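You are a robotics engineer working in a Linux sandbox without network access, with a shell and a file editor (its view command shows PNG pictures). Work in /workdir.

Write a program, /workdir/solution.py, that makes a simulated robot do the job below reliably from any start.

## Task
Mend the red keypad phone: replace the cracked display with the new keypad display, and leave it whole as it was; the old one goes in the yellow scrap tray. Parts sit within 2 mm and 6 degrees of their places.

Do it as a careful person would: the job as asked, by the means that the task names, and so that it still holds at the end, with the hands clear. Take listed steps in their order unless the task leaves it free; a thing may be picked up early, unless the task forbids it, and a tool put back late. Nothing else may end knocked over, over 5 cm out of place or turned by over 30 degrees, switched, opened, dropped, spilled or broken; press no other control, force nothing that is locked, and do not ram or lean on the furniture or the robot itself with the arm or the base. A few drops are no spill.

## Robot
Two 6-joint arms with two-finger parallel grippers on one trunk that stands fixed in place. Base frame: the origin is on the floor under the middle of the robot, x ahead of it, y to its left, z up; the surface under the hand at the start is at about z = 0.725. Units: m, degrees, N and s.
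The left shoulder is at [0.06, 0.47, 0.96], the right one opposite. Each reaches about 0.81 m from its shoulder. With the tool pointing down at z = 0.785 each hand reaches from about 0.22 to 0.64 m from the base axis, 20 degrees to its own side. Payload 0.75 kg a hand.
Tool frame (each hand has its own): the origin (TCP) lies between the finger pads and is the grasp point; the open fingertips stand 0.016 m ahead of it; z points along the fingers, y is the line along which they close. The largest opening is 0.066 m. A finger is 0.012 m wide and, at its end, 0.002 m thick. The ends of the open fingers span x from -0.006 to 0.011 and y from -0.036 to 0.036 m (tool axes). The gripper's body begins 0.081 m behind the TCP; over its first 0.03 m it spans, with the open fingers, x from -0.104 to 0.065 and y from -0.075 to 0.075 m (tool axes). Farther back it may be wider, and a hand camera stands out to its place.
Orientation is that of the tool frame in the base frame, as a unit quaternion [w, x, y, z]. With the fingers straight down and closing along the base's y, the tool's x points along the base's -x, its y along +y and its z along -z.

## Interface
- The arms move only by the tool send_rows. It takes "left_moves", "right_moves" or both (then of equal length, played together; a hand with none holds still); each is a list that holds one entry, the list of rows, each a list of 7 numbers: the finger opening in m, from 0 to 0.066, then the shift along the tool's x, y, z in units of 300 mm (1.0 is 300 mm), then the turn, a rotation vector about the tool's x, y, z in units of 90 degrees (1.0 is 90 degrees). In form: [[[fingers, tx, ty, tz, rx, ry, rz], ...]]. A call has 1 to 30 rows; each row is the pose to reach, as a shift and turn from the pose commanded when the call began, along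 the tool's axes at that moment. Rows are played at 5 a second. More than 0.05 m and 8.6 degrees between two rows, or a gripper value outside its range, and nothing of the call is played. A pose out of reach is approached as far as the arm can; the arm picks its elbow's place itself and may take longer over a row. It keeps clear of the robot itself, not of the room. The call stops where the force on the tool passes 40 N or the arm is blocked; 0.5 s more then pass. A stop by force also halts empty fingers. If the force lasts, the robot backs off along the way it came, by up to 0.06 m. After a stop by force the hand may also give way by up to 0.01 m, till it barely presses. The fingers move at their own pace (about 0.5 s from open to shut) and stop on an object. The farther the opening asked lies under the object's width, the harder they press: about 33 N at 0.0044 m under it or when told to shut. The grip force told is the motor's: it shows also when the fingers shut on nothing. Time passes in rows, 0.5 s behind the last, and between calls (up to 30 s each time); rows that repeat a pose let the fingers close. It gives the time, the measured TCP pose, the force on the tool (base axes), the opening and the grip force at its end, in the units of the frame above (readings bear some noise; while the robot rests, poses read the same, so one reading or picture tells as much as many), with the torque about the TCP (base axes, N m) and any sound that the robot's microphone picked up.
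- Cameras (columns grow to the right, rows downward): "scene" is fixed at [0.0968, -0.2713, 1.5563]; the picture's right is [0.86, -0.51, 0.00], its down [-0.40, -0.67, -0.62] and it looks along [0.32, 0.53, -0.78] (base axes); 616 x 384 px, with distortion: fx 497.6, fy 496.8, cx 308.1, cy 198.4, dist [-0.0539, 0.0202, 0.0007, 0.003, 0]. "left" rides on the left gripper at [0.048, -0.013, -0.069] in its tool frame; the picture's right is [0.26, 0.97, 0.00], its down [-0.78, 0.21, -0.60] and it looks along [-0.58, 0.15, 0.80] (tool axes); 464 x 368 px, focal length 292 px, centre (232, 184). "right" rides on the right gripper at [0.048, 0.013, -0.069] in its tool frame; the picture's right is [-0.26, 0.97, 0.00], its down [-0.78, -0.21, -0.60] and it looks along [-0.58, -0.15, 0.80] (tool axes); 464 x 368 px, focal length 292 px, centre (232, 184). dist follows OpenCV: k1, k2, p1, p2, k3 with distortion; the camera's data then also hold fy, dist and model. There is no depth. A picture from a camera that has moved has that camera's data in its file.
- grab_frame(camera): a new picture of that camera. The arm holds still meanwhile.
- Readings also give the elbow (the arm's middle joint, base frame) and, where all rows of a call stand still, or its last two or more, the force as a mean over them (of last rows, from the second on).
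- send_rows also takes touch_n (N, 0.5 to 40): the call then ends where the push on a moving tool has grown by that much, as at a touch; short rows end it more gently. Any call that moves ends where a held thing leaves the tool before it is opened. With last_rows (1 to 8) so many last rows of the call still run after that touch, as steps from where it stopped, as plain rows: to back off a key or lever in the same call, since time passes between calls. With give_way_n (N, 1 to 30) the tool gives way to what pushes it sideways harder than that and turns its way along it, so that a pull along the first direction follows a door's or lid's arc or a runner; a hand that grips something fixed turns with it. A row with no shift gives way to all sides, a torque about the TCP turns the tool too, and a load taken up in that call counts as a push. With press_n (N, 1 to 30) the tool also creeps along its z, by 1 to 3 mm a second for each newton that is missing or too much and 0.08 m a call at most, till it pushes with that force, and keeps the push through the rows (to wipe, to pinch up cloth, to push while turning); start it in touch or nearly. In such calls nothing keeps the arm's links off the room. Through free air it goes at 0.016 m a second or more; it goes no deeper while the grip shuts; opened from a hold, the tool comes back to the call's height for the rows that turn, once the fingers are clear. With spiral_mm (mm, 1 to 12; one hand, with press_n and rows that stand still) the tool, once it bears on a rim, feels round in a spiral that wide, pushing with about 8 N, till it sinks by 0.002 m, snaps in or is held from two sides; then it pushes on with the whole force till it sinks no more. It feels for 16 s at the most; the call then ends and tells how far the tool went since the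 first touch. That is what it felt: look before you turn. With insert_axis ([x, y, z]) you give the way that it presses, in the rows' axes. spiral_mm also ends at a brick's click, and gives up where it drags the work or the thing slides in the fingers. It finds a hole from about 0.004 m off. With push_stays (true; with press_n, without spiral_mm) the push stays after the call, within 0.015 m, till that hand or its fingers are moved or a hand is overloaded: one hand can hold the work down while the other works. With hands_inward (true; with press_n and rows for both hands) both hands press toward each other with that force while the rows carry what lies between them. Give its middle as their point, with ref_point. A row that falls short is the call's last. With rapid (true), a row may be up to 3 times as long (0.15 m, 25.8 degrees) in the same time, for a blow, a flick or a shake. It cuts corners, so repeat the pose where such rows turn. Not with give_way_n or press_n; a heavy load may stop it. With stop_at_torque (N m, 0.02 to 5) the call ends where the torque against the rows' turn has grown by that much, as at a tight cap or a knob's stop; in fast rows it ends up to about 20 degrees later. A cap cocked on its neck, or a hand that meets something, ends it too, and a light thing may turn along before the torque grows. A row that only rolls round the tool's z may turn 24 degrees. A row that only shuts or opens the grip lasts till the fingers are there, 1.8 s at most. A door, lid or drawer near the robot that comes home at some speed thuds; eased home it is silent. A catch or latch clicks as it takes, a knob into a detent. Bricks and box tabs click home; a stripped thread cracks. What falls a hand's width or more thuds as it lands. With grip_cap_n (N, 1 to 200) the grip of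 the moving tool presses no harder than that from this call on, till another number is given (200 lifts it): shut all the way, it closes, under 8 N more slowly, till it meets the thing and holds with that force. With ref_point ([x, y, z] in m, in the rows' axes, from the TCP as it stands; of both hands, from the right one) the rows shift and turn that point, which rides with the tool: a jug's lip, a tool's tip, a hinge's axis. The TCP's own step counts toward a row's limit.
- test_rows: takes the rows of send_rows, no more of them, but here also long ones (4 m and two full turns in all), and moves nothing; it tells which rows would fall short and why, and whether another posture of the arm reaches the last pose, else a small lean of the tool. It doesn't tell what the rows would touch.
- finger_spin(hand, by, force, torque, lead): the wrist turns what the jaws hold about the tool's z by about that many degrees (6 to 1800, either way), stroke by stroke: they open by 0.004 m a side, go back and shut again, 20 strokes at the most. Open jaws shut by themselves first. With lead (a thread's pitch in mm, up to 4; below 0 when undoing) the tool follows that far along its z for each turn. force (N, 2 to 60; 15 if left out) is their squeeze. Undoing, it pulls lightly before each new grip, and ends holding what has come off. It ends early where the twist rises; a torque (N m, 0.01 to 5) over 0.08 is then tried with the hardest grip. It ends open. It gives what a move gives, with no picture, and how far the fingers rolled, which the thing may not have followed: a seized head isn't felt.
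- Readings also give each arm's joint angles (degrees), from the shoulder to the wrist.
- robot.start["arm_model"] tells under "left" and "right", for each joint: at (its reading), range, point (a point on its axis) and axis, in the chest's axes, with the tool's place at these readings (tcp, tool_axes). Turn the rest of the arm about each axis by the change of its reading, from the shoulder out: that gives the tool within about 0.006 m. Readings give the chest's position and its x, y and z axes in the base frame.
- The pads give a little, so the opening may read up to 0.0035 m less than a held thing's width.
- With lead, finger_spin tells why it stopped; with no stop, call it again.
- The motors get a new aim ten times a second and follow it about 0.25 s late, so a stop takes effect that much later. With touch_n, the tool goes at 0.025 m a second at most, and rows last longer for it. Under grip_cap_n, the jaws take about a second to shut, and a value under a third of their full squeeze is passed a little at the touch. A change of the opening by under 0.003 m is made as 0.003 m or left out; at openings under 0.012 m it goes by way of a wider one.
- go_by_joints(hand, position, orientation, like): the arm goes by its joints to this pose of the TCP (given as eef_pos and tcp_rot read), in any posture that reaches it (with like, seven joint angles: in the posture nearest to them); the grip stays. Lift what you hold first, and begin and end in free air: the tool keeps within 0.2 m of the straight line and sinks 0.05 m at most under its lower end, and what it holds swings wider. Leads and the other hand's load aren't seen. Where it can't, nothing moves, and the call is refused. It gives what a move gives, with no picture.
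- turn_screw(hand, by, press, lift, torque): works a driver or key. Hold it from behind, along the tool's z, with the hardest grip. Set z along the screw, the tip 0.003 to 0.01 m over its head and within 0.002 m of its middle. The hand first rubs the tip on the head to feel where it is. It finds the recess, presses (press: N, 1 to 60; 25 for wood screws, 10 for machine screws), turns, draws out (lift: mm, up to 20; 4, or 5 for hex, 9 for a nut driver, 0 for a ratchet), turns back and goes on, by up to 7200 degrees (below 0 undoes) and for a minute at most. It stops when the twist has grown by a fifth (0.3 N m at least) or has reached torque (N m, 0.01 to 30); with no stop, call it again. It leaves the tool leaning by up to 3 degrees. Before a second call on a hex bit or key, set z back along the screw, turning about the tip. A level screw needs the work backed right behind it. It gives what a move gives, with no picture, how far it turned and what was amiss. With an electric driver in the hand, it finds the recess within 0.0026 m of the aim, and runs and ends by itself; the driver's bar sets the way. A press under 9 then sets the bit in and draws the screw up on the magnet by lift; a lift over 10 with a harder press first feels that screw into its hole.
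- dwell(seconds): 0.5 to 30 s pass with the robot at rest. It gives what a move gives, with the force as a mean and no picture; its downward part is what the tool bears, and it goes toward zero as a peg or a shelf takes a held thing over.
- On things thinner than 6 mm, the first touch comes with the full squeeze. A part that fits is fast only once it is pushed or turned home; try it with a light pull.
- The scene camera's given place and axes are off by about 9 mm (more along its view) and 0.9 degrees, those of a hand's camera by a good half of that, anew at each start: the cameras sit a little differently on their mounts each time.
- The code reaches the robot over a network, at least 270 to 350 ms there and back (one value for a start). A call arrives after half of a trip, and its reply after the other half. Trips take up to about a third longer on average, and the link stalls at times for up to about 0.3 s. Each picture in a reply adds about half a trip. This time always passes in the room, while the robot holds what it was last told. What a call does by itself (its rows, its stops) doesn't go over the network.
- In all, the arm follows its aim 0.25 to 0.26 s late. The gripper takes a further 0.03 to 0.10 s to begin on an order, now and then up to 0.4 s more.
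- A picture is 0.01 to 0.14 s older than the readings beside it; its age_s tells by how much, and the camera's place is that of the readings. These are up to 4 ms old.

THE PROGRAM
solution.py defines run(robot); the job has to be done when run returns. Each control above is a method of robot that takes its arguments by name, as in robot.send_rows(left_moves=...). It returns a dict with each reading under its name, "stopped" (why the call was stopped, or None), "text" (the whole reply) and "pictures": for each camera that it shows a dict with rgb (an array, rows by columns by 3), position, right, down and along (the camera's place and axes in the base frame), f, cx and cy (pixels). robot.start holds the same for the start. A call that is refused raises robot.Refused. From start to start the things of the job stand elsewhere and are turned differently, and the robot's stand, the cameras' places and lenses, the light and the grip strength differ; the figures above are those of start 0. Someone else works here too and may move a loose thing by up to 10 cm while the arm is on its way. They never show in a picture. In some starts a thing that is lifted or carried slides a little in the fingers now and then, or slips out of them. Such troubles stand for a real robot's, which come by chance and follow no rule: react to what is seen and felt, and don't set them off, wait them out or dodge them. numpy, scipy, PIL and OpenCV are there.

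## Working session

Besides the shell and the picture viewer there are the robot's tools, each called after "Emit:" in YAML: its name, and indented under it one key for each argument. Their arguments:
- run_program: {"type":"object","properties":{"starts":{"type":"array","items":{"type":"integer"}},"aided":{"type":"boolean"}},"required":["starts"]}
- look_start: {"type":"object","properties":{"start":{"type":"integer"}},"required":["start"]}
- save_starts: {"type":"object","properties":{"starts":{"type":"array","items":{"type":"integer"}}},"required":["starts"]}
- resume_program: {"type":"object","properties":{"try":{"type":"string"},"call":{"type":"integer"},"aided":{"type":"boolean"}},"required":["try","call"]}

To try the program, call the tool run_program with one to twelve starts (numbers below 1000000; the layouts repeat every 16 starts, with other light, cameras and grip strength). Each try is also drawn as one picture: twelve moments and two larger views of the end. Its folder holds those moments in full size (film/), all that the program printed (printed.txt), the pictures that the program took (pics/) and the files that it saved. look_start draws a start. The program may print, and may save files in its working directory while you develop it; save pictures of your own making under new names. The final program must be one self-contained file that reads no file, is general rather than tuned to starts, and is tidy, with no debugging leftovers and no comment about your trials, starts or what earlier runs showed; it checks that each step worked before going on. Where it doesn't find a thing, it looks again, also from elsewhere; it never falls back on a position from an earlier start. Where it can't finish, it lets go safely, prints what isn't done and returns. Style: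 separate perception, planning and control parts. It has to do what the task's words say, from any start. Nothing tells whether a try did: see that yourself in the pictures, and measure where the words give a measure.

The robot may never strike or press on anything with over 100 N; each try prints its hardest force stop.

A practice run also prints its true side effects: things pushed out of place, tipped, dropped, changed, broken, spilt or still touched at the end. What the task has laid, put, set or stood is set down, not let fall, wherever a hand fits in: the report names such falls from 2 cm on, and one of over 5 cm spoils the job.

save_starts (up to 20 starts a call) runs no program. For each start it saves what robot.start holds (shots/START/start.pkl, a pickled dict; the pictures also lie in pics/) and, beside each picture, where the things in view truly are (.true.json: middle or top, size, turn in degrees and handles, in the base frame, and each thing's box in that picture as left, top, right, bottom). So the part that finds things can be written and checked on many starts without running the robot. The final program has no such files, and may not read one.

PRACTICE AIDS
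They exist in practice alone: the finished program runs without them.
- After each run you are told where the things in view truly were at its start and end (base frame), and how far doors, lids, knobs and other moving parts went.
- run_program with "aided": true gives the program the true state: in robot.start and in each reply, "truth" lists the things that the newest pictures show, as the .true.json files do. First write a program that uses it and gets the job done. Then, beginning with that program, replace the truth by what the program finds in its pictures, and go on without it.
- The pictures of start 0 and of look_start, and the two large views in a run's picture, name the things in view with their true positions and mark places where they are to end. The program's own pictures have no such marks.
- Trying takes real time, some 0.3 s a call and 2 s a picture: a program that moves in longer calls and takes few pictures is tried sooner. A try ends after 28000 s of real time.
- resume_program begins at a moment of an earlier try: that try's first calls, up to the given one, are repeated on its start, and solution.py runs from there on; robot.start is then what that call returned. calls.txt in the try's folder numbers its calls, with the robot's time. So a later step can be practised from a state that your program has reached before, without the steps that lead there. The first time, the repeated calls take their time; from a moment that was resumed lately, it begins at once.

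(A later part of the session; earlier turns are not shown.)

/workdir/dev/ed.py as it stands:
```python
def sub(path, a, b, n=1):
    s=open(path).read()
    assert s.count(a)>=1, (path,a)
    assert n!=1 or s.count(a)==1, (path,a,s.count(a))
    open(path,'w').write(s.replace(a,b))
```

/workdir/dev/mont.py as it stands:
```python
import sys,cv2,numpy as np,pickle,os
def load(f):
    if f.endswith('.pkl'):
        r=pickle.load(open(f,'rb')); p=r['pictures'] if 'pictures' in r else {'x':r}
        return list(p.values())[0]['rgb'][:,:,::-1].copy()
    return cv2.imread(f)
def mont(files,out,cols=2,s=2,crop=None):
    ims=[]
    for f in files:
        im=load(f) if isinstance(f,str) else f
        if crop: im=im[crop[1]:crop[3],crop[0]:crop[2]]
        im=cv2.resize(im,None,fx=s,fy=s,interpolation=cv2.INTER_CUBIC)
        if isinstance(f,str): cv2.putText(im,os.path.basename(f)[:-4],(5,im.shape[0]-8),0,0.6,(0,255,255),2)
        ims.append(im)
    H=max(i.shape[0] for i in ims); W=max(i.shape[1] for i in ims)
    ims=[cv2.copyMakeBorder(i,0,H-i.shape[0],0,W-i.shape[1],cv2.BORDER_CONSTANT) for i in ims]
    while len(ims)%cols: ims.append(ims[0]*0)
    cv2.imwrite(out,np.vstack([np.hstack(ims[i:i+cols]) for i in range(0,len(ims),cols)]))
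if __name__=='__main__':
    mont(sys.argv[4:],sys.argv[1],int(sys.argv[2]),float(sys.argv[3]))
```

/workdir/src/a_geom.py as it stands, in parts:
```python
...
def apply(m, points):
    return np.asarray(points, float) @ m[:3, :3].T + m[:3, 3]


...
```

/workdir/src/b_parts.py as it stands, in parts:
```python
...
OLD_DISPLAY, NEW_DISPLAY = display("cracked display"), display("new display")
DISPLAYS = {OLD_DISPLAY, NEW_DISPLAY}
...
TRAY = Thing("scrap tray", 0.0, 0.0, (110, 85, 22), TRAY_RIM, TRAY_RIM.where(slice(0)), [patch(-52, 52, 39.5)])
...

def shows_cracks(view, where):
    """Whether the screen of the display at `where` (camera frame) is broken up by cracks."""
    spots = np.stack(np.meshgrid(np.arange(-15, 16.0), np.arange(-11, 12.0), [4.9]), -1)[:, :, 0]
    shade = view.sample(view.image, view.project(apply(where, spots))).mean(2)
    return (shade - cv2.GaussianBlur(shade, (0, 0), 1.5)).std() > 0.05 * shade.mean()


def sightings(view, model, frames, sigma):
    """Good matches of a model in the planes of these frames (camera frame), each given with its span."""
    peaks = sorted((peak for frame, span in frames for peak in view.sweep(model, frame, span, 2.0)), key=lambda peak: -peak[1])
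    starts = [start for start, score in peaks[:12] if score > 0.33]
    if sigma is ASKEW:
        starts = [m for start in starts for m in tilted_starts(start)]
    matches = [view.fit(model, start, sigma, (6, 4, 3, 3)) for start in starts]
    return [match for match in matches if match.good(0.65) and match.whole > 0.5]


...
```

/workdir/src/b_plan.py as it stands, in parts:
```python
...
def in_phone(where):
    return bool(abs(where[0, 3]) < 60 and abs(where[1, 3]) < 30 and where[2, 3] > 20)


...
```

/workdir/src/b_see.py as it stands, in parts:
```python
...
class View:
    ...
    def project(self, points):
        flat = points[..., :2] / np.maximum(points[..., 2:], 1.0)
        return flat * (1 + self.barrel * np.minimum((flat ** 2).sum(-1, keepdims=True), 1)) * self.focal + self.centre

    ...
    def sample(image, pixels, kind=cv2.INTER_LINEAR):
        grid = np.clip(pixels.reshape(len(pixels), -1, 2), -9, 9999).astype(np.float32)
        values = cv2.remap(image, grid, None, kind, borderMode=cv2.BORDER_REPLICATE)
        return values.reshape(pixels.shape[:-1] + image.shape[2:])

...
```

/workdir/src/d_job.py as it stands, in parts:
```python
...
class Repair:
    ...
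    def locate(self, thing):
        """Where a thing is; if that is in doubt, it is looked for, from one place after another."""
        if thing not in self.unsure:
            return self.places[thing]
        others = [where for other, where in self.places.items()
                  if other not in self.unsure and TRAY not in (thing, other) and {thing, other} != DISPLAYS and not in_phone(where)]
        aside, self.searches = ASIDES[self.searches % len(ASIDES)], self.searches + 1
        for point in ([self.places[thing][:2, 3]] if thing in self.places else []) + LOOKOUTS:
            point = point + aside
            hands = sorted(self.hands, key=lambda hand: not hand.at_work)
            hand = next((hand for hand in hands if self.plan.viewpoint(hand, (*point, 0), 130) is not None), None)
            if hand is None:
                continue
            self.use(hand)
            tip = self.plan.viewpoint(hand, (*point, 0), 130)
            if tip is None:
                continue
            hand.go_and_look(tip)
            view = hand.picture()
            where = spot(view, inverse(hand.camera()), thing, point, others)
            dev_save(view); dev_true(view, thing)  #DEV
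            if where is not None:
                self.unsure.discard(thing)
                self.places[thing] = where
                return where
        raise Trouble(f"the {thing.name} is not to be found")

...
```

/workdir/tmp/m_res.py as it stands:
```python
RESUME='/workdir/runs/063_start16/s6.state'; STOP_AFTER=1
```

```bash
cd /workdir && cat tmp/t2.py; cat dev/dbg.py dev/dbg2.py dev/m_drop.py dev/off.py; cat dev/build.sh dev/final.sh dev/res.sh dev/sum.sh dev/last.sh
```

```text
exec(open('/workdir/dev/off.py').read())
from scipy.ndimage import median_filter
def crack(view,where):
    spots = np.stack(np.meshgrid(np.arange(-15.5, 16.0), np.arange(-11.5, 12.0), [4.9]), -1)[:, :, 0]
    pixels=view.project(apply(where, spots))
    shade = view.sample(view.image, pixels).mean(2)
    clear = view.sample(view.hidden,pixels,cv2.INTER_NEAREST)==0
    rough=np.abs(shade-cv2.medianBlur(shade,5))/np.median(shade)
    q=[(rough[i:i+12,j:j+16][clear[i:i+12,j:j+16]]) for i in (0,12) for j in (0,16)]
    q=[a.mean() for a in q if len(a)>100]
    return len(q),(min(q) if q else np.nan),(max(q) if q else np.nan)
for which in ('new','cracked'):
    R=[]
    for run in sorted(glob.glob('runs/05[678]*')+glob.glob('runs/063*')):
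        for v,kind,W in logged(run,which):
            R.append(crack(v,v.M@W)+(run[5:]+v.name,kind))
        # lookout
        if which=='new':
            for l in open(run+'/log.txt'):
                m=re.match(r'\s+spot (v\d+) new display.*?array\(\[(.*?)\]',l)
                if m:
                    v=getv(run+'/'+m.group(1)+'.pkl'); v.hide_fingers(v.d['mount'],v.d['opening'])
                    f=v.fit(NEW_DISPLAY.edges,v.M@to_pose(np.array(m.group(2).split(','),float)),(3,)*6)
                    R.append(crack(v,f.pose)+(run[5:]+v.name,'look'))
    a=np.array([r[:3] for r in R]); print(which,len(R),np.bincount(a[:,0].astype(int)),'min-q',np.nanpercentile(a[:,1],[0,1,50,99,100])*100,'max-q',np.nanpercentile(a[:,2],[0,1,50,99,100])*100)
    print(sorted(R,key=lambda r:-r[1] if which=='new' else r[1])[:3])
for f,six in (('runs/063_start16/v028.pkl',(19.7,-49,10.2,25,2,-9.3)),('runs/063_start16/v031.pkl',(19.7,-49,10.2,25,2,-9.3)),('runs/063_start38/v027.pkl',(27.6,-1.2,29.5,0,0,0)),('runs/065_start16/v028.pkl',(0,-96,7,0,0,0))):
    v=getv(f); v.hide_fingers(v.d['mount'],v.d['opening']); m=v.fit(NEW_DISPLAY.edges,v.M@to_pose(np.array(six,float)),(3,)*6); print(f,m.share,crack(v,m.pose))

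import pickle, time, os
np.set_printoptions(precision=2, suppress=True, linewidth=170)
_LOG = open('log.txt','a')
def log(*a):
    print(*a, file=_LOG, flush=True)
def truth(r, name):
    for t in r.get('truth',[]):
        if t['name']==name: return t
def extra(r):
    return [l for l in r['text'].split('\n') if not l.startswith(('stops so far','left_','right_','left joints','right joints','chest','time_s'))]
def overlay(view, fits=None, s=2):
    im=cv2.resize(view.rgb[:,:,::-1],None,fx=s,fy=s,interpolation=cv2.INTER_CUBIC)
    for edges,m,seen,found,miss in fits or view.fits[-1:]:
        for p,a,b,c in zip(view.project(apply(m,edges.points)),seen,found,miss):
            col=(255,0,0) if not a else (0,0,255) if not b else (0,255,255) if abs(c)>.9 else (255,0,255)
            cv2.circle(im,tuple(np.round((p*s+(s-1)/2)*8).astype(int).tolist()),8,col,-1,shift=3)
    return im
import io, types
class _P(pickle.Pickler):
    def persistent_id(s,o):
        if type(o).__name__=='Robot': return 'ROBOT'
        for k in ('COVER','KEYS','BEZEL','OLD_DISPLAY','NEW_DISPLAY','TRAY'):
            if o is globals().get(k): return 'G:'+k
        if isinstance(o,(type,types.FunctionType)) and globals().get(o.__name__) is o and o.__module__ not in ('builtins',) and not o.__module__.startswith(('numpy','scipy')): return 'G:'+o.__name__
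def freeze(o,path):
    with open(path,'wb') as f: _P(f).dump(o)
def thaw(path,robot=None):
    class U(pickle.Unpickler):
        def persistent_load(s,i): return robot if i=='ROBOT' else globals()[i[2:]]
    return U(open(path,'rb')).load()

DEV=True; _N=[0]
def dev_picture(hand):
    r=hand.robot.grab_frame(camera=hand.name); _N[0]+=1; p=r['pictures'][hand.name]; v=View(p); v.name='v%03d'%_N[0]; v.rgb=p['rgb']; v.fits=[]
    v.d=dict(pictures={hand.name:p},truth=r.get('truth',[]),mount=hand.mount,opening=hand.arm.opening,tip=hand.tip(),grasp=hand.grasp,held=hand.held and hand.held.name,time=r.get('time_s'))
    v.hand=hand
    return v
def dev_save(v):
    v.d['tip']=v.hand.tip(); pickle.dump(v.d,open(v.name+'.pkl','wb')); cv2.imwrite(v.name+'.jpg',overlay(v,v.fits or None) if v.fits else v.rgb[:,:,::-1])
import threading
_BEAT=[time.time(),time.time()]
def _watch():
    while True:
        time.sleep(2)
        if time.time()-_BEAT[0]>150 or time.time()-_BEAT[1]>2700: log('WATCHDOG'); os._exit(3)
class Robot:
    """my own counting wrapper; leaves the real object untouched"""
    def __init__(s,real): s.real=real; s.calls=0; s.start=real.start; s.Refused=real.Refused; _BEAT[:]=[time.time()]*2; threading.Thread(target=_watch,daemon=True).start()
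    def _do(s,f,k):
        s.calls+=1; r=f(**k); _BEAT[0]=time.time(); return r
    def send_rows(s,**k): return s._do(s.real.send_rows,k)
    def grab_frame(s,**k): return s._do(s.real.grab_frame,k)
    def go_by_joints(s,**k): return s._do(s.real.go_by_joints,k)
_STEP=[0]; RESUME=None; STOP_AFTER=0
def dev_step(J):
    step,thing,_=J.to_do[0]; k=_STEP[0]; _STEP[0]+=1
    freeze((J,_N[0],k,J.robot.calls),'s%d.state'%k)
    log('STEP',k,step.__name__,thing.name,'call',J.robot.calls,'t',max(h.arm.reply['time_s'] for h in J.hands))
def dev_truth(J):
    h=J.worker()
    if h:
        for t in h.arm.reply.get('truth',[]):
            if any(w in t['name'] for w in ('display','cover','key','tray','vice')): log('      truth',t['name'],t['centre'],t['yaw'],t['tilt'])
def dev_resume(robot):
    if RESUME:
        J,_N[0],_STEP[0],robot.calls=thaw(RESUME,robot)
        J.plan.__dict__.setdefault('snags',[]); J.__dict__.setdefault('searches',0)
        for h in J.hands:
            if h.held and not getattr(h,'pinch',None): h.pinch=h.held.pinches[0]
        if STOP_AFTER: J.to_do=J.to_do[:STOP_AFTER]
        return J
_TN={'cover':('cover',),'keypad':('grey keypad','key board'),'bezel':('bezel',),'cracked':('cracked',),'new':('new keypad',),'scrap':('scrap tray',)}
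def dev_true(view,thing):
    T=view.d['truth']; v=[t for t in T if t['name']=='green repair mat']
    for t in T:
        if v and any(w in t['name'] for w in _TN[thing.name.split()[0]]): log('   TRUE',t['name'],(np.array(t['centre'])-v[0]['centre'])*1000+(0,0,1),'yaw',t['yaw']+90,'tilt',t['tilt'])
# stress test: lets the held part fall at a random place of a carry
import random
MOST_TROUBLES=22
_R=random.Random(os.getcwd()); _DROPS={}; _WANT=None
_travel=Hand.travel; _play=Arm.play
def travel(self,tip):
    if self.held and np.linalg.norm((tip-self.tip())[:2,3])>40:
        key=(self.held.name,np.linalg.norm(self.tip()[:2,3])<50)
        if _DROPS.get(key,0)<1 and sum(_DROPS.values())<MOST_DROPS and _R.random()<CHANCE.get(self.held.name.split()[0],0):
            _DROPS[key]=1; self.rise()
            goal=shift(z=max(0.0,TRAVEL_HEIGHT-self.lowest(tip)))@tip
            if abs(self.bearings.posture_for(goal)[5]-self.arm.joints[5])<=120:
                here=self.tip(); way=np.linalg.norm((goal-here)[:2,3])
                d=_R.uniform(0,way) if _R.random()<0.5 else _R.uniform(15,min(70,way))
                if not key[1]: d=way-d
                self.arm.drop=(d/way,self.pinch.width)
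                log('DROP',self.held.name,'at',(here+(goal-here)*d/way)[:3,3])
                self.move(goal)
    _travel(self,tip)
def play(self,tips,**o):
    if getattr(self,'drop',None):
        (f,w),self.drop=self.drop,None
        tips=[self.command]+tips[:-2]; n=len(tips)-1; six=to_six(inverse(tips[0])@tips[-1])
        at=lambda u: tips[0]@to_pose(six*np.clip(u/n,0,1))
        k=int(f*n); ph=f*n-k
        us=[ph+i for i in range(k+3)]
        back=TIP@inverse(self.command); rows=[]
        for i,u in enumerate(us):
            x=to_six(back@at(u)@inverse(TIP)); rows.append([(min(w+6,66) if i>k else 0)/1000,*(x[:3]/300).tolist(),*(x[3:]/90).tolist()])
        self.call(self.robot.send_rows,**{self.name+'_moves':[rows]}); self.command=at(us[-1]); self.set_fingers(0)
        self.command,self.doubt=self.command_for(self.joints),10.0; self.rest()
        raise Trouble('emulated drop')
    return _play(self,tips,**o)
Hand.travel=travel; Arm.play=play
MOST_DROPS=4
CHANCE=dict(cover=.4,keypad=.5,bezel=.5,cracked=.7,new=.6)
import os,sys,glob
os.chdir('/workdir/tmp')
for f in ('../src/a_geom.py','../src/b_see.py','../src/b_parts.py','../dev/dbg.py'): exec(open(f).read())
os.chdir('/workdir')
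def getv(f):
    d=pickle.load(open(glob.glob(f)[0],'rb')); v=View(list(d['pictures'].values())[0]); v.d=d; v.rgb=list(d['pictures'].values())[0]['rgb']
    v.M=d['mount']@inverse(d['tip']); v.name=os.path.basename(glob.glob(f)[0]); return v
def rect(v,z,x0,x1,y0,y1,s=8,M=None,d=10,gain=1):
    M=v.M if M is None else M
    xs=np.arange(x1,x0,-1/s); ys=np.arange(y1,y0,-1/s)
    X,Y=np.meshgrid(xs,ys,indexing='ij'); uv=v.project(apply(M,np.stack([X,Y,X*0+z],-1)))
    im=cv2.remap(v.rgb[:,:,::-1],uv[...,0].astype(np.float32),uv[...,1].astype(np.float32),cv2.INTER_CUBIC)
    im=np.clip(im*float(gain),0,255).astype(np.uint8)
    for x in range(int(np.ceil(x0/d))*d,int(x1)+1,d):
        r=int(round((x1-x)*s)); cv2.line(im,(0,r),(10,r),(255,255,0),1); cv2.putText(im,str(x),(12,r+4),0,0.4,(255,255,0),1)
        for y in range(int(np.ceil(y0/d))*d,int(y1)+1,d): cv2.circle(im,(int(round((y1-y)*s)),r),1,(255,0,255),-1)
    for y in range(int(np.ceil(y0/d))*d,int(y1)+1,d):
        u=int(round((y1-y)*s)); cv2.line(im,(u,0),(u,10),(255,255,0),1); cv2.putText(im,str(y),(u-10,22),0,0.4,(255,255,0),1)
    return im
def tile(ims,cols,out='tmp/m.png'):
    H=max(i.shape[0] for i in ims); W=max(i.shape[1] for i in ims)
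    ims=[cv2.copyMakeBorder(i,0,H-i.shape[0],0,W-i.shape[1],cv2.BORDER_CONSTANT) for i in ims]
    while len(ims)%cols: ims.append(ims[0]*0)
    cv2.imwrite(out,np.vstack([np.hstack(ims[i:i+cols]) for i in range(0,len(ims),cols)]))
import re
KEY={'cover':'COVER','keypad':'KEYS','bezel':'BEZEL','cracked':'OLD_DISPLAY','new':'NEW_DISPLAY','scrap':'TRAY'}
def logged(run,which):
    """(view, kind, pose in W) for the logged fits of a thing"""
    for l in open(run+'/log.txt'):
        m=re.match(r'\s+(v\d+) (\w+).*? (off|at) \[(.*?)\] ([\d.]+)',l)
        if not m or m.group(2)!=which: continue
        th=globals()[KEY[which]]; W=to_pose(np.array(m.group(4).split(),float))
        if m.group(3)=='off': W=th.seat@W
        v=getv(run+'/'+m.group(1)+'.pkl'); v.hide_fingers(v.d['mount'],v.d['opening'])
        yield v,('held' if v.d['held'] else 'rest')+'-'+m.group(3),W
#!/bin/sh
cd /workdir; cat src/a_geom.py src/b_see.py src/b_parts.py src/b_plan.py src/c_arm.py src/c_hand.py src/d_job.py dev/dbg.py dev/dbg2.py $1 > solution.py; python3 -m py_compile solution.py
#!/bin/sh
# builds the stripped program into $1 (default solution.py)
cd /workdir; out=${1:-solution.py}
cat src/a_geom.py src/b_see.py src/b_parts.py src/b_plan.py src/c_arm.py src/c_hand.py src/d_job.py | grep -v '#DEV' | sed 's/#FINAL //' > $out
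python3 -m py_compile $out; python3 -m pyflakes $out 2>/dev/null; wc -l $out
#!/bin/sh
# dev/res.sh RUN K [N]: build a program that resumes at step K of RUN (and does only N steps)
cd /workdir
echo "RESUME='/workdir/runs/$1/s$2.state'; STOP_AFTER=${3:-0}" > tmp/m_res.py
dev/build.sh tmp/m_res.py; grep "^STEP $2 " runs/$1/log.txt
#!/bin/sh
# brief account of the last N runs
cd /workdir; date
for d in $(ls -d runs/* | tail -${1:-1}); do echo "== $d"; grep -E "^(STEP|PLAN|DROP|TROUBLE|END|WATCH|Trace|  File|[A-Za-z]*Error)|released|pressed|TEXT" $d/log.txt | grep -v "heard: \(pop\|snap\)'\]" | cut -c1-150; done
#!/bin/sh
cd /workdir; date; d=$(ls -d runs/* | tail -1); echo $d; cat $d/log.txt | cut -c1-${1:-170}
```

```bash
cd /workdir && cat dev/ed.py && python3 - <<'E'
exec(open('dev/ed.py').read())
s=open('src/b_parts.py').read()
i=s.index('def shows_cracks'); j=s.index('def sightings')
s=s[:i]+'''def shows_cracks(view, where):
    """Whether the screen of the display at `where` (camera frame) is cracked all over; None if too little of it shows."""
    spots = np.stack(np.meshgrid(np.arange(-15.5, 16), np.arange(-11.5, 12), [4.9]), -1)[:, :, 0]
    pixels = view.project(apply(where, spots))
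    shade, clear = view.sample(view.image, pixels).mean(2), view.sample(view.hidden, pixels, cv2.INTER_NEAREST) == 0
    rough = np.abs(shade - cv2.medianBlur(shade, 5)) / np.median(shade)
    quarters = [np.s_[i:i + 12, j:j + 16] for i in (0, 12) for j in (0, 16)]
    means = [rough[quarter][clear[quarter]].mean() for quarter in quarters if clear[quarter].sum() > 100]
    return min(means) > 0.03 if len(means) >= 2 else None


'''+s[j:]
open('src/b_parts.py','w').write(s)
sub('src/d_job.py','''        others = [where for other, where in self.places.items()
                  if other not in self.unsure and TRAY not in (thing, other) and {thing, other} != DISPLAYS and not in_phone(where)]
''','''        others = [where for other, where in self.places.items() if other not in self.unsure and not in_phone(where)
                  and TRAY not in (thing, other) and (thing, other) != (OLD_DISPLAY, NEW_DISPLAY)]
''')
E
grep -n -E "STEP|TROUBLE|TEXT" runs/063_start16/log.txt | cut -c1-150 | head -30; sed -n 105,122p runs/063_start16/calls.txt | cut -c1-170;  grep -n -E "STEP|TROUBLE|TEXT" runs/063_start30/log.txt | cut -c1-150 | head -30;  sed -n 193,206p runs/063_start30/calls.txt | cut -c1-170
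```

```text
def sub(path, a, b, n=1):
    s=open(path).read()
    assert s.count(a)>=1, (path,a)
    assert n!=1 or s.count(a)==1, (path,a,s.count(a))
    open(path,'w').write(s.replace(a,b))
1:STEP 0 survey scrap tray call 0 t 0.0
9:STEP 1 survey new display call 7 t 11.2
12:STEP 2 take_off cover call 9 t 13.4
22:      TEXT ['heard: pop']
35:STEP 3 take_off keypad with the key board call 39 t 55.9
58:STEP 4 take_off bezel call 70 t 97.8
68:      TEXT ['heard: pop']
80:STEP 5 scrap cracked display call 97 t 135.7
94:      TEXT ['stopped in row 5 (left hand): the held thing left the tool; the commanded pose is now the measured one']
95:TROUBLE a move ended early (stopped in row 5 (left hand): the held thing left the tool; the commanded pose is now the measured one)
96:STEP 6 scrap cracked display call 114 t 161.5
106:TROUBLE the cracked display is not where it was expected
107:STEP 7 scrap cracked display call 122 t 173.7
116:TROUBLE the cracked display is not where it was expected
117:STEP 8 scrap cracked display call 128 t 182.6
126:TROUBLE the cracked display is not where it was expected
127:STEP 9 scrap cracked display call 134 t 191.5
136:TROUBLE the cracked display is not where it was expected
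137:STEP 10 scrap cracked display call 140 t 200.3
146:TROUBLE the cracked display is not where it was expected
105 148.2 s send_rows
106 149.2 s go_by_joints
107 150.2 s go_by_joints
108 150.5 s grab_frame
109 153.5 s send_rows
110 154.9 s send_rows
111 157.1 s send_rows
112 157.4 s grab_frame
113 159.1 s send_rows
114 161.5 s send_rows
115 163.2 s send_rows
116 165.2 s send_rows
117 167.4 s send_rows
118 167.7 s grab_frame
119 170.2 s send_rows
120 170.5 s grab_frame
121 173.7 s send_rows
122 174.0 s grab_frame
1:STEP 0 survey scrap tray call 0 t 0.0
9:STEP 1 survey new display call 7 t 12.3
12:STEP 2 take_off cover call 9 t 14.7
24:      TEXT ['heard: pop']
36:STEP 3 take_off keypad with the key board call 44 t 65.4
60:STEP 4 take_off bezel call 78 t 115.5
74:      TEXT ['heard: pop']
85:STEP 5 scrap cracked display call 116 t 170.5
109:STEP 6 fit new display call 148 t 217.9
141:STEP 7 fit bezel call 182 t 271.6
155:      TEXT ['stopped in row 7 (left hand): the held thing left the tool; the commanded pose is now the measured one']
156:TROUBLE a move ended early (stopped in row 7 (left hand): the held thing left the tool; the commanded pose is now the measured one)
157:STEP 8 fit bezel call 200 t 300.7
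191:TROUBLE the bezel is not where it was expected
192:STEP 9 fit bezel call 264 t 384.7
245:TROUBLE the fingers do not get round the bezel
246:STEP 10 fit bezel call 377 t 531.1
296:TROUBLE the fingers do not get round the bezel
297:STEP 11 fit bezel call 490 t 677.1
347:TROUBLE the fingers do not get round the bezel
348:STEP 12 fit bezel call 603 t 823.2
385:TROUBLE the fingers do not get round the bezel
193 287.7 s go_by_joints
194 288.1 s grab_frame
195 291.0 s send_rows
196 292.5 s send_rows
197 294.8 s send_rows
198 295.3 s grab_frame
199 297.6 s send_rows
200 300.7 s send_rows
201 302.4 s send_rows
202 304.4 s send_rows
203 306.8 s send_rows
204 307.2 s grab_frame
205 310.0 s send_rows
206 310.4 s grab_frame
```

```bash
cd /workdir && dev/res.sh 063_start16 6 1
```

```text
STEP 6 scrap cracked display call 114 t 161.5
```

Emit:
resume_program:
  try: "063_start16"
  call: 115

```text
start 16: the program ran to its end; ended at 377 s after 135 calls; force stops 0; side effects: none; picture: runs/066_start16/film.png
truly, at the start (base frame, m): new keypad display middle [0.367, 0.075, 0.738], turned -90.0 degrees; grey keypad middle [0.342, 0.17, 0.763], turned -90.0 degrees; keypad phone body middle [0.37, 0.17, 0.753], turned -90.0 degrees; steel display bezel middle [0.391, 0.17, 0.76], turned -90.0 degrees; red front cover middle [0.37, 0.17, 0.76], turned -90.0 degrees; cracked display middle [0.391, 0.17, 0.758], turned -90.0 degrees; scrap top [0.37, -0.01, 0.733], turned -90.0 degrees; phone vice middle [0.37, 0.17, 0.742], turned -90.0 degrees; green repair mat middle [0.37, 0.17, 0.73], turned -90.0 degrees; spare battery middle [0.55, 0.265, 0.727], turned -84.0 degrees; yellow scrap tray middle [0.37, -0.01, 0.74], turned -90.0 degrees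; spare battery middle [0.562, 0.18, 0.727], turned -93.0 degrees; yellow cleaning sponge middle [0.665, 0.215, 0.733]; charger switch middle [0.525, -0.15, 0.747], turned to -12.0 degrees (shut -12.0, open 12.0); spare battery middle [0.574, 0.095, 0.727], turned -88.0 degrees; red screwdriver middle [0.57, 0.013, 0.732], turned -86.0 degrees
truly, at the end (base frame, m): new keypad display middle [0.365, 0.073, 0.738], turned -94.0 degrees; white key board middle [0.373, 0.243, 0.732], turned -90.0 degrees; grey keypad middle [0.373, 0.243, 0.736], turned -90.0 degrees; keypad phone body middle [0.37, 0.17, 0.753], turned -90.0 degrees; steel display bezel middle [0.37, 0.378, 0.731], turned -90.0 degrees; red front cover middle [0.368, 0.314, 0.733], turned -90.0 degrees; cracked display middle [0.372, -0.01, 0.735], turned -138.0 degrees; scrap top [0.37, -0.01, 0.733], turned -90.0 degrees; phone vice middle [0.37, 0.17, 0.742], turned -90.0 degrees; green repair mat middle [0.37, 0.17, 0.73], turned -90.0 degrees; heat knob middle [0.563, -0.457, 0.761], turned to 0.0 degrees (shut 0.0, open 120.0); spare battery middle [0.55, 0.265, 0.727], turned -84.0 degrees; spare battery middle [0.562, 0.18, 0.727], turned -93.0 degrees; battery charger middle [0.57, -0.12, 0.737], turned -90.0 degrees; stand rest middle [0.653, 0.592, 0.764], turned to 0.0 degrees (shut -15.0, open 30.0); yellow cleaning sponge middle [0.665, 0.215, 0.733]
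truly, parts that move: charger switch turns from -12 (shut) to 12 (open) degrees: -12 at the start, -12 to -12 on the way, -12 at the end; heat knob turns from 0 (shut) to 120 (open) degrees: 0 at the start, 0 to 0 on the way, 0 at the end; stand rest turns from -15 (shut) to 30 (open) degrees: 0 at the start, 0 to 0 on the way, 0 at the end
trouble: a move ended early (stopped in row 6 (left hand): the held thing left the tool; the commanded pose is now the measured one)
trouble: a move ended early (stopped in row 6 (left hand): the held thing left the tool; the commanded pose is now the measured one)
```

```bash
cd /workdir && dev/last.sh 190
```

```text
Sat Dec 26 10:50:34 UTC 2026
runs/066_start16
STEP 6 scrap cracked display call 114 t 161.5
        rise [-11.44 -43.14   6.04  -0.9   -0.21 -10.6 ]
        travel [ -9.49 -18.98  -5.56   0.54   0.41  -0.79]
   spot v027 cracked display edges False 3 (array([ 13., -65.,   7.,  -0.,   0.,  -8.]), '0.79 0.79')
   spot v027 cracked display plain_edges False 5 (array([ 13., -65.,   7.,  -0.,   0.,  -8.]), '0.79 0.79')
   spot v027 cracked display edges True 34 (array([ 13., -65.,   8., -24.,   2.,  -8.]), '0.90 0.90')
PLAN parking cracked display left pinch 5 lean 6 z 0.8 op 61 [ 70. -72.   0.] cost 18.7 spare [157, 55] clear [89, 153] swing [130, 134]
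        travel [ -9.23 -16.96  -3.06   0.25   0.3   -0.21]
    v028 cracked at [ 12.06 -63.69   7.53 -24.25   1.86  -7.71] 0.84 105
    v029 cracked at [ 11.7  -63.23   6.82 -23.85   1.71  -7.97] 0.81 150
        settle 0 [ 2.1   0.56 -0.67 -0.11 -0.17  0.57]
        settle 1 [-0.55 -0.95  0.52 -0.02  0.27 -0.25]
    v030 cracked at [ 11.68 -60.6    6.05 -22.65   1.79  -2.07] 0.60 113
        settle 0 [ 0.52  0.09  0.52 -0.12 -0.19  0.05]
        settle 1 [-0.8   0.54 -0.4   0.13  0.2  -0.09]
      RIVAL 0.59 0.58 -> 0.65 0.63 [ 0.01 -0.01 -0.13  0.17 -0.05  0.01]
    v031 cracked at [ 11.66 -60.66   6.27 -21.67   0.87  -1.64] 0.65 118
        settle 0 [-1.32  0.93 -0.6   0.05  0.36 -0.26]
        settle 1 [-0.17  0.25 -0.19  0.13 -0.17 -0.02]
      RIVAL 0.61 0.61 -> 0.65 0.65 [ 0.    0.03 -0.06  0.21 -0.05  0.07]
    v032 cracked at [ 12.01 -61.17   5.98 -21.11   0.45  -1.31] 0.65 121
        before [-3.02  0.69  1.19  4.61 -4.13 89.57]
        lift [ 0.4   0.61 11.51  0.15 -0.13  0.17] [ 1.7 -2.  -0.8]
    v033 cracked at [  9.32 -61.68  17.58 -22.68  -1.    -0.61] 0.83 121
        grasp [-0.12  0.53  2.15  6.99 -4.17 89.34] op 45.1 F [ 1.7 -2.  -0.8]
        rise [-0.28  0.63  0.12  0.05 -0.06 -0.01]
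      TEXT ['stopped in row 6 (left hand): the held thing left the tool; the commanded pose is now the measured one']
TROUBLE a move ended early (stopped in row 6 (left hand): the held thing left the tool; the commanded pose is now the measured one)
STEP 7 scrap cracked display call 149 t 219.0
        rise [-1.12  1.42 -1.88  0.48  0.33  0.16]
USE left
        travel [ 0.87 -0.7   0.43 -0.06 -0.08  0.07]
   bench [ 0.15  0.42  0.18  0.17 -0.18  0.01] 1.00 272 [66, 66, 272, 272, 272]
        travel [-0.74  0.54 -1.09  0.1   0.51  0.18]
   spot v035 cracked display edges False 4 (array([ 39., -66.,   1.,  -0.,   1., -13.]), '0.78 0.78')
   spot v035 cracked display plain_edges False 5 (array([ 39., -66.,   1.,  -0.,   1., -13.]), '0.78 0.78')
   spot v035 cracked display edges True 68 (array([ 40., -66.,   6., -23.,   3., -13.]), '0.95 0.95')
PLAN parking cracked display left pinch 5 lean 6 z 0.8 op 61 [ 70. -72.   0.] cost 18.0 spare [126, 55] clear [110, 153] swing [123, 134]
        travel [ 0.12  0.23 -1.    0.1  -0.17 -0.45]
    v036 cracked at [ 39.54 -65.85   6.15 -21.9    2.86 -13.12] 0.89 167
    v037 cracked at [ 39.48 -65.97   6.12 -21.32   2.61 -13.  ] 0.82 154
        settle 0 [-0.55 -0.04 -0.18  0.04  0.06 -0.03]
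    v038 cracked at [ 39.45 -65.82   6.32 -21.19   2.53 -13.05] 0.82 153
        settle 0 [-0.09 -1.28 -0.07  0.    0.07  0.01]
        settle 1 [-0.47  1.68  0.02  0.24 -0.06 -0.22]
        settle 2 [-0.86  0.61  0.12 -0.04  0.33  0.07]
    v039 cracked at [ 39.33 -65.82   6.1  -21.33   2.66 -12.89] 0.81 151
        before [-3.36  0.28  1.28  4.88 -4.6  89.91]
      TEXT ['stopped in row 6 (left hand): the held thing left the tool; the commanded pose is now the measured one']
TROUBLE a move ended early (stopped in row 6 (left hand): the held thing left the tool; the commanded pose is now the measured one)
STEP 8 scrap cracked display call 176 t 265.5
        rise [ 0.35 -0.64 -1.59 -0.18 -0.12  0.18]
        rise [ 0.21  1.04 -0.47  0.15 -0.03 -0.17]
USE left
        travel [-0.42 -1.46  0.03 -0.24  0.1   0.16]
   bench [ 0.15 -0.55 -0.15 -0.08 -0.06  0.06] 1.00 267 [66, 66, 267, 267, 267]
        travel [-0.7  -0.16  0.32 -0.01  0.02 -0.15]
   spot v041 cracked display edges False 6 (array([ 35., -65.,   1.,   0.,   0., -12.]), '0.98 0.98')
PLAN parking cracked display left pinch 5 lean 6 z 0.8 op 61 [ 70. -72.   0.] cost 18.8 spare [88, 55] clear [96, 153] swing [124, 134]
        travel [ 0.93 -0.55  0.37 -0.04 -0.06 -0.04]
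    v042 cracked at [ 35.68 -65.01   0.37   0.16  -0.06 -11.8 ] 0.96 179
    v043 cracked at [ 35.54 -65.05   0.49   0.08   0.06 -11.94] 0.90 169
        settle 0 [-0.3   0.13 -0.09  0.05  0.    0.22]
    v044 cracked at [ 35.5  -64.88   0.02   0.01   0.01 -11.88] 0.90 168
        settle 0 [-0.93  0.73  0.87 -0.01  0.26  0.01]
        settle 1 [ 0.94 -0.3  -0.11  0.21 -0.   -0.  ]
    v045 cracked at [ 35.57 -65.13   0.02   0.06   0.11 -11.79] 0.91 170
        before [-1.64  0.13  0.69  4.78 -4.9  89.81]
        lift [-0.06 -0.28 12.69 -0.    0.   -0.01] [ 1.7 -1.5 -1.6]
    v046 cracked at [ 36.6  -65.78  13.16  -0.2    0.11 -11.75] 0.94 143
        grasp [-2.59 -0.02  1.04  4.87 -5.09 89.76] op 50.0 F [ 1.7 -1.5 -1.6]
        rise [ 0.09 -0.13  0.04  0.08  0.09 -0.18]
        travel [ 1.15  0.72  0.93 -0.25 -0.17  0.05]
    v047 cracked at [ 71.18 -71.29  45.88  -0.29  -0.46   0.15] 0.93 141
        grasp [-2.61 -0.01  1.11  5.13 -4.89 89.65] op 50.0 F [ 2.3 -1.5 -0.6]
        settle 0 [-0.3   0.95  0.3   0.11  0.11  0.12]
        down [ 0.41  0.01  0.21  0.03  0.04 -0.04] [ 0.7 -1.2 -0.8]
        down [ 0.91 -0.43 -0.3  -0.13 -0.28 -0.14] [ 2.3 -1.6  3.6]
        rise [ 0.61 -0.59  1.59 -0.08 -0.07 -0.34]
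    v048 cracked at [ 70.89 -72.32   0.33   0.06   0.05  -0.31] 0.89 167
PLAN scrapping cracked display left pinch 0 lean 9 z 3.1 op 47 [  -0.14 -180.31  -47.7 ] cost 0.0 spare [97, 66] clear [110, 25] swing [43, 9]
        rise [ 0.65 -0.29  0.31 -0.16 -0.15 -0.19]
        travel [-0.62  0.15 -0.43  0.02  0.12  0.5 ]
    v049 cracked at [ 70.65 -72.51   0.3   -0.02   0.41  -0.29] 0.99 185
    v050 cracked at [ 70.52 -72.34   0.21  -0.21   0.55  -0.31] 0.98 184
        settle 0 [ 0.28  0.3   0.29  0.2   0.   -0.16]
    v051 cracked at [ 70.59 -72.45   0.16  -0.3    0.7   -0.36] 0.98 184
        settle 0 [ 0.5  -0.48 -0.04 -0.15 -0.01 -0.01]
    v052 cracked at [ 70.75 -72.33   0.21  -0.39   0.58  -0.42] 0.97 182
        before [ 0.32 -0.62  2.98  0.24 -9.59  0.02]
        lift [-0.06 -0.01 12.09  0.03 -0.   -0.35] [ 1.4 -1.3 -1. ]
    v053 cracked at [ 69.7  -72.12  12.56  -0.18   0.74  -0.59] 0.98 148
        grasp [ 1.25  0.08  3.11  0.39 -9.62 -0.14] op 35.1 F [ 1.4 -1.3 -1. ]
        rise [ 0.21 -0.69  0.39 -0.11 -0.   -0.14]
        travel [-1.5  -0.46 -0.55 -0.01  0.12 -0.06]
    v054 cracked at [  -1.98 -180.33   45.1    -0.24    1.2   -47.75] 0.96 145
        grasp [ 1.26  0.08  3.06  0.24 -9.58 -0.14] op 35.1 F [-0.4  1.8 -0.1]
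    v055 scrap t at [   1.1  -179.61   -0.39    0.01    0.32    0.09] 1.00 143
        settle 0 [ 0.79 -0.49  0.5  -0.13 -0.14 -0.04]
        down [ 0.5  -0.31  0.92 -0.18 -0.25 -0.03] [-0.6  0.9  1.1]
        rise [-0.18  0.36 -0.63  0.14  0.07  0.1 ]
    v056 cracked at [   4.22 -182.17    4.69   -0.19    0.19  -47.95] 0.98 183
    v057 scrap t at [   1.02 -179.72   -0.43   -0.08    0.23    0.04] 1.00 165
        rise [ 0.32  0.24 -1.47  0.05  0.12  0.03]
        rise [ 0.27 -0.7   0.26 -0.26 -0.02 -0.2 ]
END DONE calls 249 real 282
```

```bash
cd /workdir && R=runs/066_start16 && python3 dev/mont.py tmp/m.png 3 0.6 $R/v029.jpg $R/v030.jpg $R/v033.jpg $R/v036.jpg $R/v039.jpg $R/v046.jpg
```

```text
(no output)
```

View /workdir/tmp/m.png

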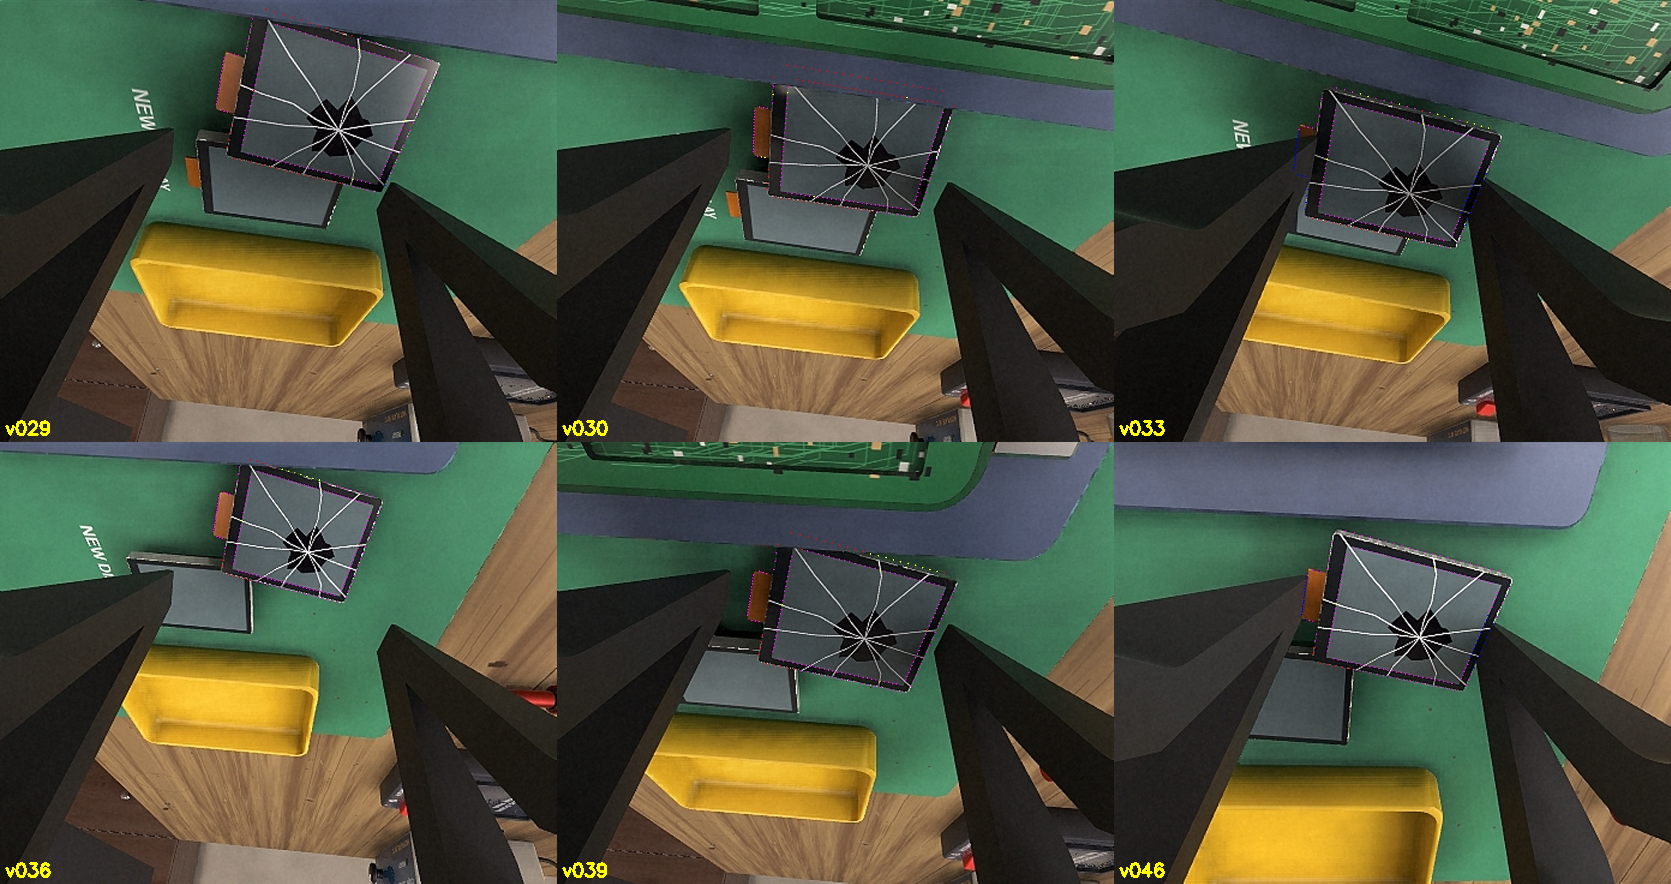

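```bash
cd /workdir && dev/res.sh 063_start30 8 1
```

```text
STEP 8 fit bezel call 200 t 300.7
```

Emit:
resume_program:
  try: "063_start30"
  call: 201

```text
start 30: the program ran to its end; ended at 578 s after 174 calls; force stops 0; side effects: none; picture: runs/067_start30/film.png
truly, at the start (base frame, m): new keypad display middle [0.467, -0.025, 0.738], turned -90.0 degrees; grey keypad middle [0.443, 0.07, 0.763], turned -90.0 degrees; keypad phone body middle [0.47, 0.07, 0.753], turned -90.0 degrees; steel display bezel middle [0.492, 0.07, 0.76], turned -90.0 degrees; red front cover middle [0.47, 0.07, 0.76], turned -90.0 degrees; cracked display middle [0.492, 0.07, 0.758], turned -90.0 degrees; scrap top [0.47, -0.11, 0.733], turned -90.0 degrees; phone vice middle [0.47, 0.07, 0.742], turned -90.0 degrees; green repair mat middle [0.47, 0.07, 0.73], turned -90.0 degrees; yellow scrap tray middle [0.47, -0.11, 0.74], turned -90.0 degrees
truly, at the end (base frame, m): new keypad display middle [0.492, 0.07, 0.758], turned -90.0 degrees; white key board middle [0.472, 0.143, 0.732], turned -90.0 degrees; grey keypad middle [0.471, 0.144, 0.736], turned -90.0 degrees; keypad phone body middle [0.47, 0.07, 0.753], turned -90.0 degrees; steel display bezel middle [0.492, 0.07, 0.76], turned -90.0 degrees; yellow scrap tray middle [0.47, -0.11, 0.74], turned -90.0 degrees; charger switch middle [0.625, -0.25, 0.747], turned to -12.0 degrees (shut -12.0, open 12.0); phone vice middle [0.47, 0.07, 0.742], turned -90.0 degrees; green repair mat middle [0.47, 0.07, 0.73], turned -90.0 degrees; heat knob middle [0.663, -0.557, 0.761], turned to 0.0 degrees (shut 0.0, open 120.0); battery charger middle [0.67, -0.22, 0.737], turned -90.0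 degrees
truly, parts that move: charger switch turns from -12 (shut) to 12 (open) degrees: -12 at the start, -12 to -12 on the way, -12 at the end; stand rest turns from -15 (shut) to 30 (open) degrees: 0 at the start, 0 to 0 on the way, 0 at the end; heat knob turns from 0 (shut) to 120 (open) degrees: 0 at the start, 0 to 0 on the way, 0 at the end
trouble: the fingers do not get round the bezel
```

```bash
cd /workdir && dev/last.sh 190 | grep -v -E "^ +(rise|settle|travel|down) "
```

```text
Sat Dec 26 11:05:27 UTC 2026
runs/067_start30
STEP 8 fit bezel call 200 t 300.7
   spot v047 bezel edges False 0 None
   spot v047 bezel plain_edges False 1 (array([ 11., 111.,   9.,   1.,  -0.,  -0.]), '0.80 0.80')
   spot v047 bezel edges True 1 (array([ 11., 111.,   9.,   1.,  -0.,  -0.]), '0.80 0.80')
   spot v047 bezel plain_edges True 7 (array([ 11., 111.,   9.,  -1.,  -0.,  -0.]), '0.80 0.80')
PLAN fitting bezel left pinch 0 lean 15 z 1.6 op 52 [24.  0.  0.] cost 0.9 spare [141, 57, 50] clear [142, 154, 158] swing [33, 42, 42]
      RIVAL 0.40 0.40 -> 0.70 0.70 [-0.35  5.91 -1.67  1.11  1.6   0.14]
    v048 bezel at [ 11.42 111.5    7.82   0.3    0.35  -0.11] 0.70 171
      RIVAL 0.43 0.43 -> 0.69 0.69 [-0.2   5.76 -1.08  1.12  1.32  0.18]
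    v049 bezel at [ 11.17 111.65   7.92   1.04   0.57  -0.08] 0.69 169
    v050 bezel at [ 11.4  111.76   8.42   1.6    0.22  -0.25] 0.71 175
      RIVAL 0.46 0.44 -> 0.63 0.63 [-0.15  5.66 -1.17  0.55  1.76  0.35]
    v051 bezel at [ 11.29 111.65   8.02   1.94   0.31  -0.2 ] 0.63 153
      RIVAL 0.49 0.47 -> 0.64 0.64 [-0.08  5.67 -0.79  0.59  1.33  0.28]
    v052 bezel at [ 11.67 111.43   7.87   2.15   0.45  -0.16] 0.64 157
TROUBLE the fingers do not get round the bezel
STEP 9 fit bezel call 262 t 396.2
USE left
   bench [-0.04 -0.46  0.24  0.04  0.01  0.03] 1.00 268 [74, 74, 268, 268, 268]
   spot v054 bezel edges False 0 None
   spot v054 bezel plain_edges False 1 (array([ 12., 112.,   8.,   0.,   0.,  -0.]), '0.77 0.77')
   spot v054 bezel edges True 1 (array([ 12., 112.,   8.,   0.,   0.,  -0.]), '0.77 0.77')
   spot v054 bezel plain_edges True 8 (array([ 12., 111.,   8., -10.,   2.,   0.]), '0.78 0.78')
PLAN parking bezel left pinch 5 lean 12 z 1.3 op 66 [  0. 208.   0.] cost 14.3 spare [83, 131] clear [197, 182] swing [124, 114]
      RIVAL 0.24 0.24 -> 0.48 0.48 [ 0.07  6.14 -1.18  1.96 -1.16 -0.25]
      RIVAL 0.48 0.48 -> 0.73 0.73 [ 0.04  0.97  0.82 10.58 -1.02  0.51]
    v055 bezel at [ 11.63 111.46   7.88   3.18  -0.36  -0.16] 0.73 179
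PLAN parking bezel left pinch 5 lean 12 z 1.3 op 66 [  0. 208.   0.] cost 13.4 spare [61, 131] clear [192, 182] swing [124, 114]
      RIVAL 0.50 0.50 -> 0.78 0.78 [-0.03  5.69 -0.01 -0.1   0.43  0.4 ]
    v056 bezel at [ 11.61 111.82   7.49   3.13  -0.42  -0.29] 0.78 191
      RIVAL 0.51 0.51 -> 0.77 0.77 [ 0.01  5.68 -0.15 -0.04  0.03  0.34]
    v057 bezel at [ 11.85 111.79   7.24   2.89  -0.89  -0.11] 0.77 188
      RIVAL 0.69 0.69 -> 0.77 0.77 [ 0.02 -0.06 -0.27 -0.36 -0.37  0.01]
    v058 bezel at [ 11.62 111.8    7.2    2.83  -0.91  -0.15] 0.77 188
      RIVAL 0.68 0.67 -> 0.78 0.76 [ 0.02 -0.06 -0.3  -0.55 -0.39 -0.03]
    v059 bezel at [ 11.73 111.82   7.18   2.68  -1.11  -0.15] 0.78 187
        before [-3.78 -0.32  1.77  9.87 -9.46 89.87]
        lift [ 0.2   0.01 13.09 -0.06  0.09 -0.06] [-0.6  1.2 -1. ]
      RIVAL 0.51 0.43 -> 0.79 0.69 [ 0.09  4.62 -2.41 -5.95 -1.52  0.23]
    v060 bezel at [ 11.23 111.79  20.45   3.36  -1.3   -0.  ] 0.79 170
        grasp [-2.41 -1.1   1.69  9.2  -8.66 89.44] op 55.8 F [-0.6  1.2 -1. ]
      RIVAL 0.77 0.67 -> 0.81 0.71 [ 0.08 -0.17 -0.45 -0.03 -0.26  0.22]
    v061 bezel at [  0.13 209.73  44.75  -0.48  -0.45   0.22] 0.81 174
        grasp [-2.41 -1.09  1.78  9.83 -8.68 89.24] op 55.8 F [-0.1  0.5 -0.8]
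    v062 bezel at [  1.45 207.62  -0.87   0.2   -1.21  -0.33] 1.00 246
PLAN fitting bezel left pinch 0 lean 15 z 1.6 op 52 [24.  0.  0.] cost 0.9 spare [203, 57, 49] clear [132, 154, 158] swing [24, 42, 42]
    v063 bezel at [ -0.5  207.72  -0.73   0.81  -0.58  -0.52] 0.82 201
    v064 bezel at [ -0.09 208.2   -0.58   0.77  -0.51  -0.52] 0.85 208
    v065 bezel at [  0.2  208.43  -0.78   0.7   -0.5   -0.56] 0.80 196
    v066 bezel at [  0.16 208.23  -0.56   0.7   -0.44  -0.52] 0.81 199
    v067 bezel at [  0.45 208.08  -0.9    0.68  -0.3   -0.52] 0.83 203
        before [  0.26  -0.02   2.04  -0.92 -14.71   0.23]
        lift [ 0.86 -0.47 12.8  -0.11 -0.12 -0.01] [ 1.6 -0.8 -1. ]
    v068 bezel at [  1.01 207.69  12.29  -0.42  -0.47  -0.72] 0.83 179
        grasp [  0.56   0.09   2.05   0.21 -14.66   0.18] op 40.9 F [ 1.6 -0.8 -1. ]
    v069 bezel off [ 0.11 -0.63 18.15  0.93  2.75 -0.02] 0.86 183 / 0.98 183 dpred [0.55 0.26 0.31]
        grasp [  0.52  -0.03   2.07  -0.64 -14.66   0.27] op 40.9 F [-1.2  0.  -0.2]
    v070 bezel off [ 1.77 -0.21 11.58 -0.07  3.27 -0.18] 0.80 171 / 0.99 199 dpred [-0.49 -1.1   0.23]
        grasp [  0.48  -0.06   1.95  -0.58 -14.85   0.41] op 40.9 F [ 0.3 -0.9 -0.9]
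    v071 bezel off [ 1.75 -0.08  7.23 -0.56  3.17  0.02] 0.81 174 / 1.00 201 dpred [-0.35  0.44 -0.5 ]
        grasp [  0.43  -0.02   2.03  -0.12 -15.03   0.23] op 40.9 F [ 2.  -2.1 -0.1]
    v072 bezel off [-0.68  0.31  1.78 -0.8  -0.24  0.4 ] 0.84 181 / 0.99 187 dpred [-0.04 -0.03  0.41]
        grasp [  1.01  -0.06   1.6    0.57 -11.86  -0.07] op 40.9 F [ 5.4 -3.5 -0.8]
      tilted [1.45 0.69 1.34 0.58]
    v073 bezel off [-0.62  0.02  1.61  0.07 -0.53 -0.3 ] 0.87 188 / 0.98 187 dpred [0.08 0.01 0.06]
        grasp [  1.02  -0.04   1.52   0.24 -11.47   0.  ] op 40.9 F [ 6.3 -5.1  1.5]
      flat [0.83 0.69 0.98 0.85]
    v074 bezel off [-0.23  0.25  1.92  0.37 -0.48 -0.51] 0.96 235 / 0.99 221 dpred [ 0.05  0.35 -0.32]
      released [1.06 1.14 1.17 1.25] flush [0.51 0.7  0.83 1.02]
      press 8 [ 0.3  0.1 12.9] [ 1.03  0.93 -1.02 -0.08 -0.12  0.09]
      TEXT ['heard: snap']
      press 14 [ 1.5 -2.3 18.4] [ 0.92  0.9  -2.02 -0.2  -0.11  0.08]
    v075 bezel off [-0.01  0.1   0.88  0.58 -0.53 -0.25] 0.77 163 / 0.99 212 dpred [-0.21 -0.1  -0.1 ]
      pressed 1.0499999999999998 [-0.08  0.15  0.08  0.31]
END DONE calls 374 real 362
```

```bash
cd /workdir && sed -i 's/_BEAT\[1\]>2700/_BEAT[1]>3300/' dev/dbg2.py && sed -i 's/^MOST_DROPS=4/MOST_DROPS=3/' dev/m_drop.py && dev/build.sh dev/m_drop.py && nproc
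```

```text
2
```

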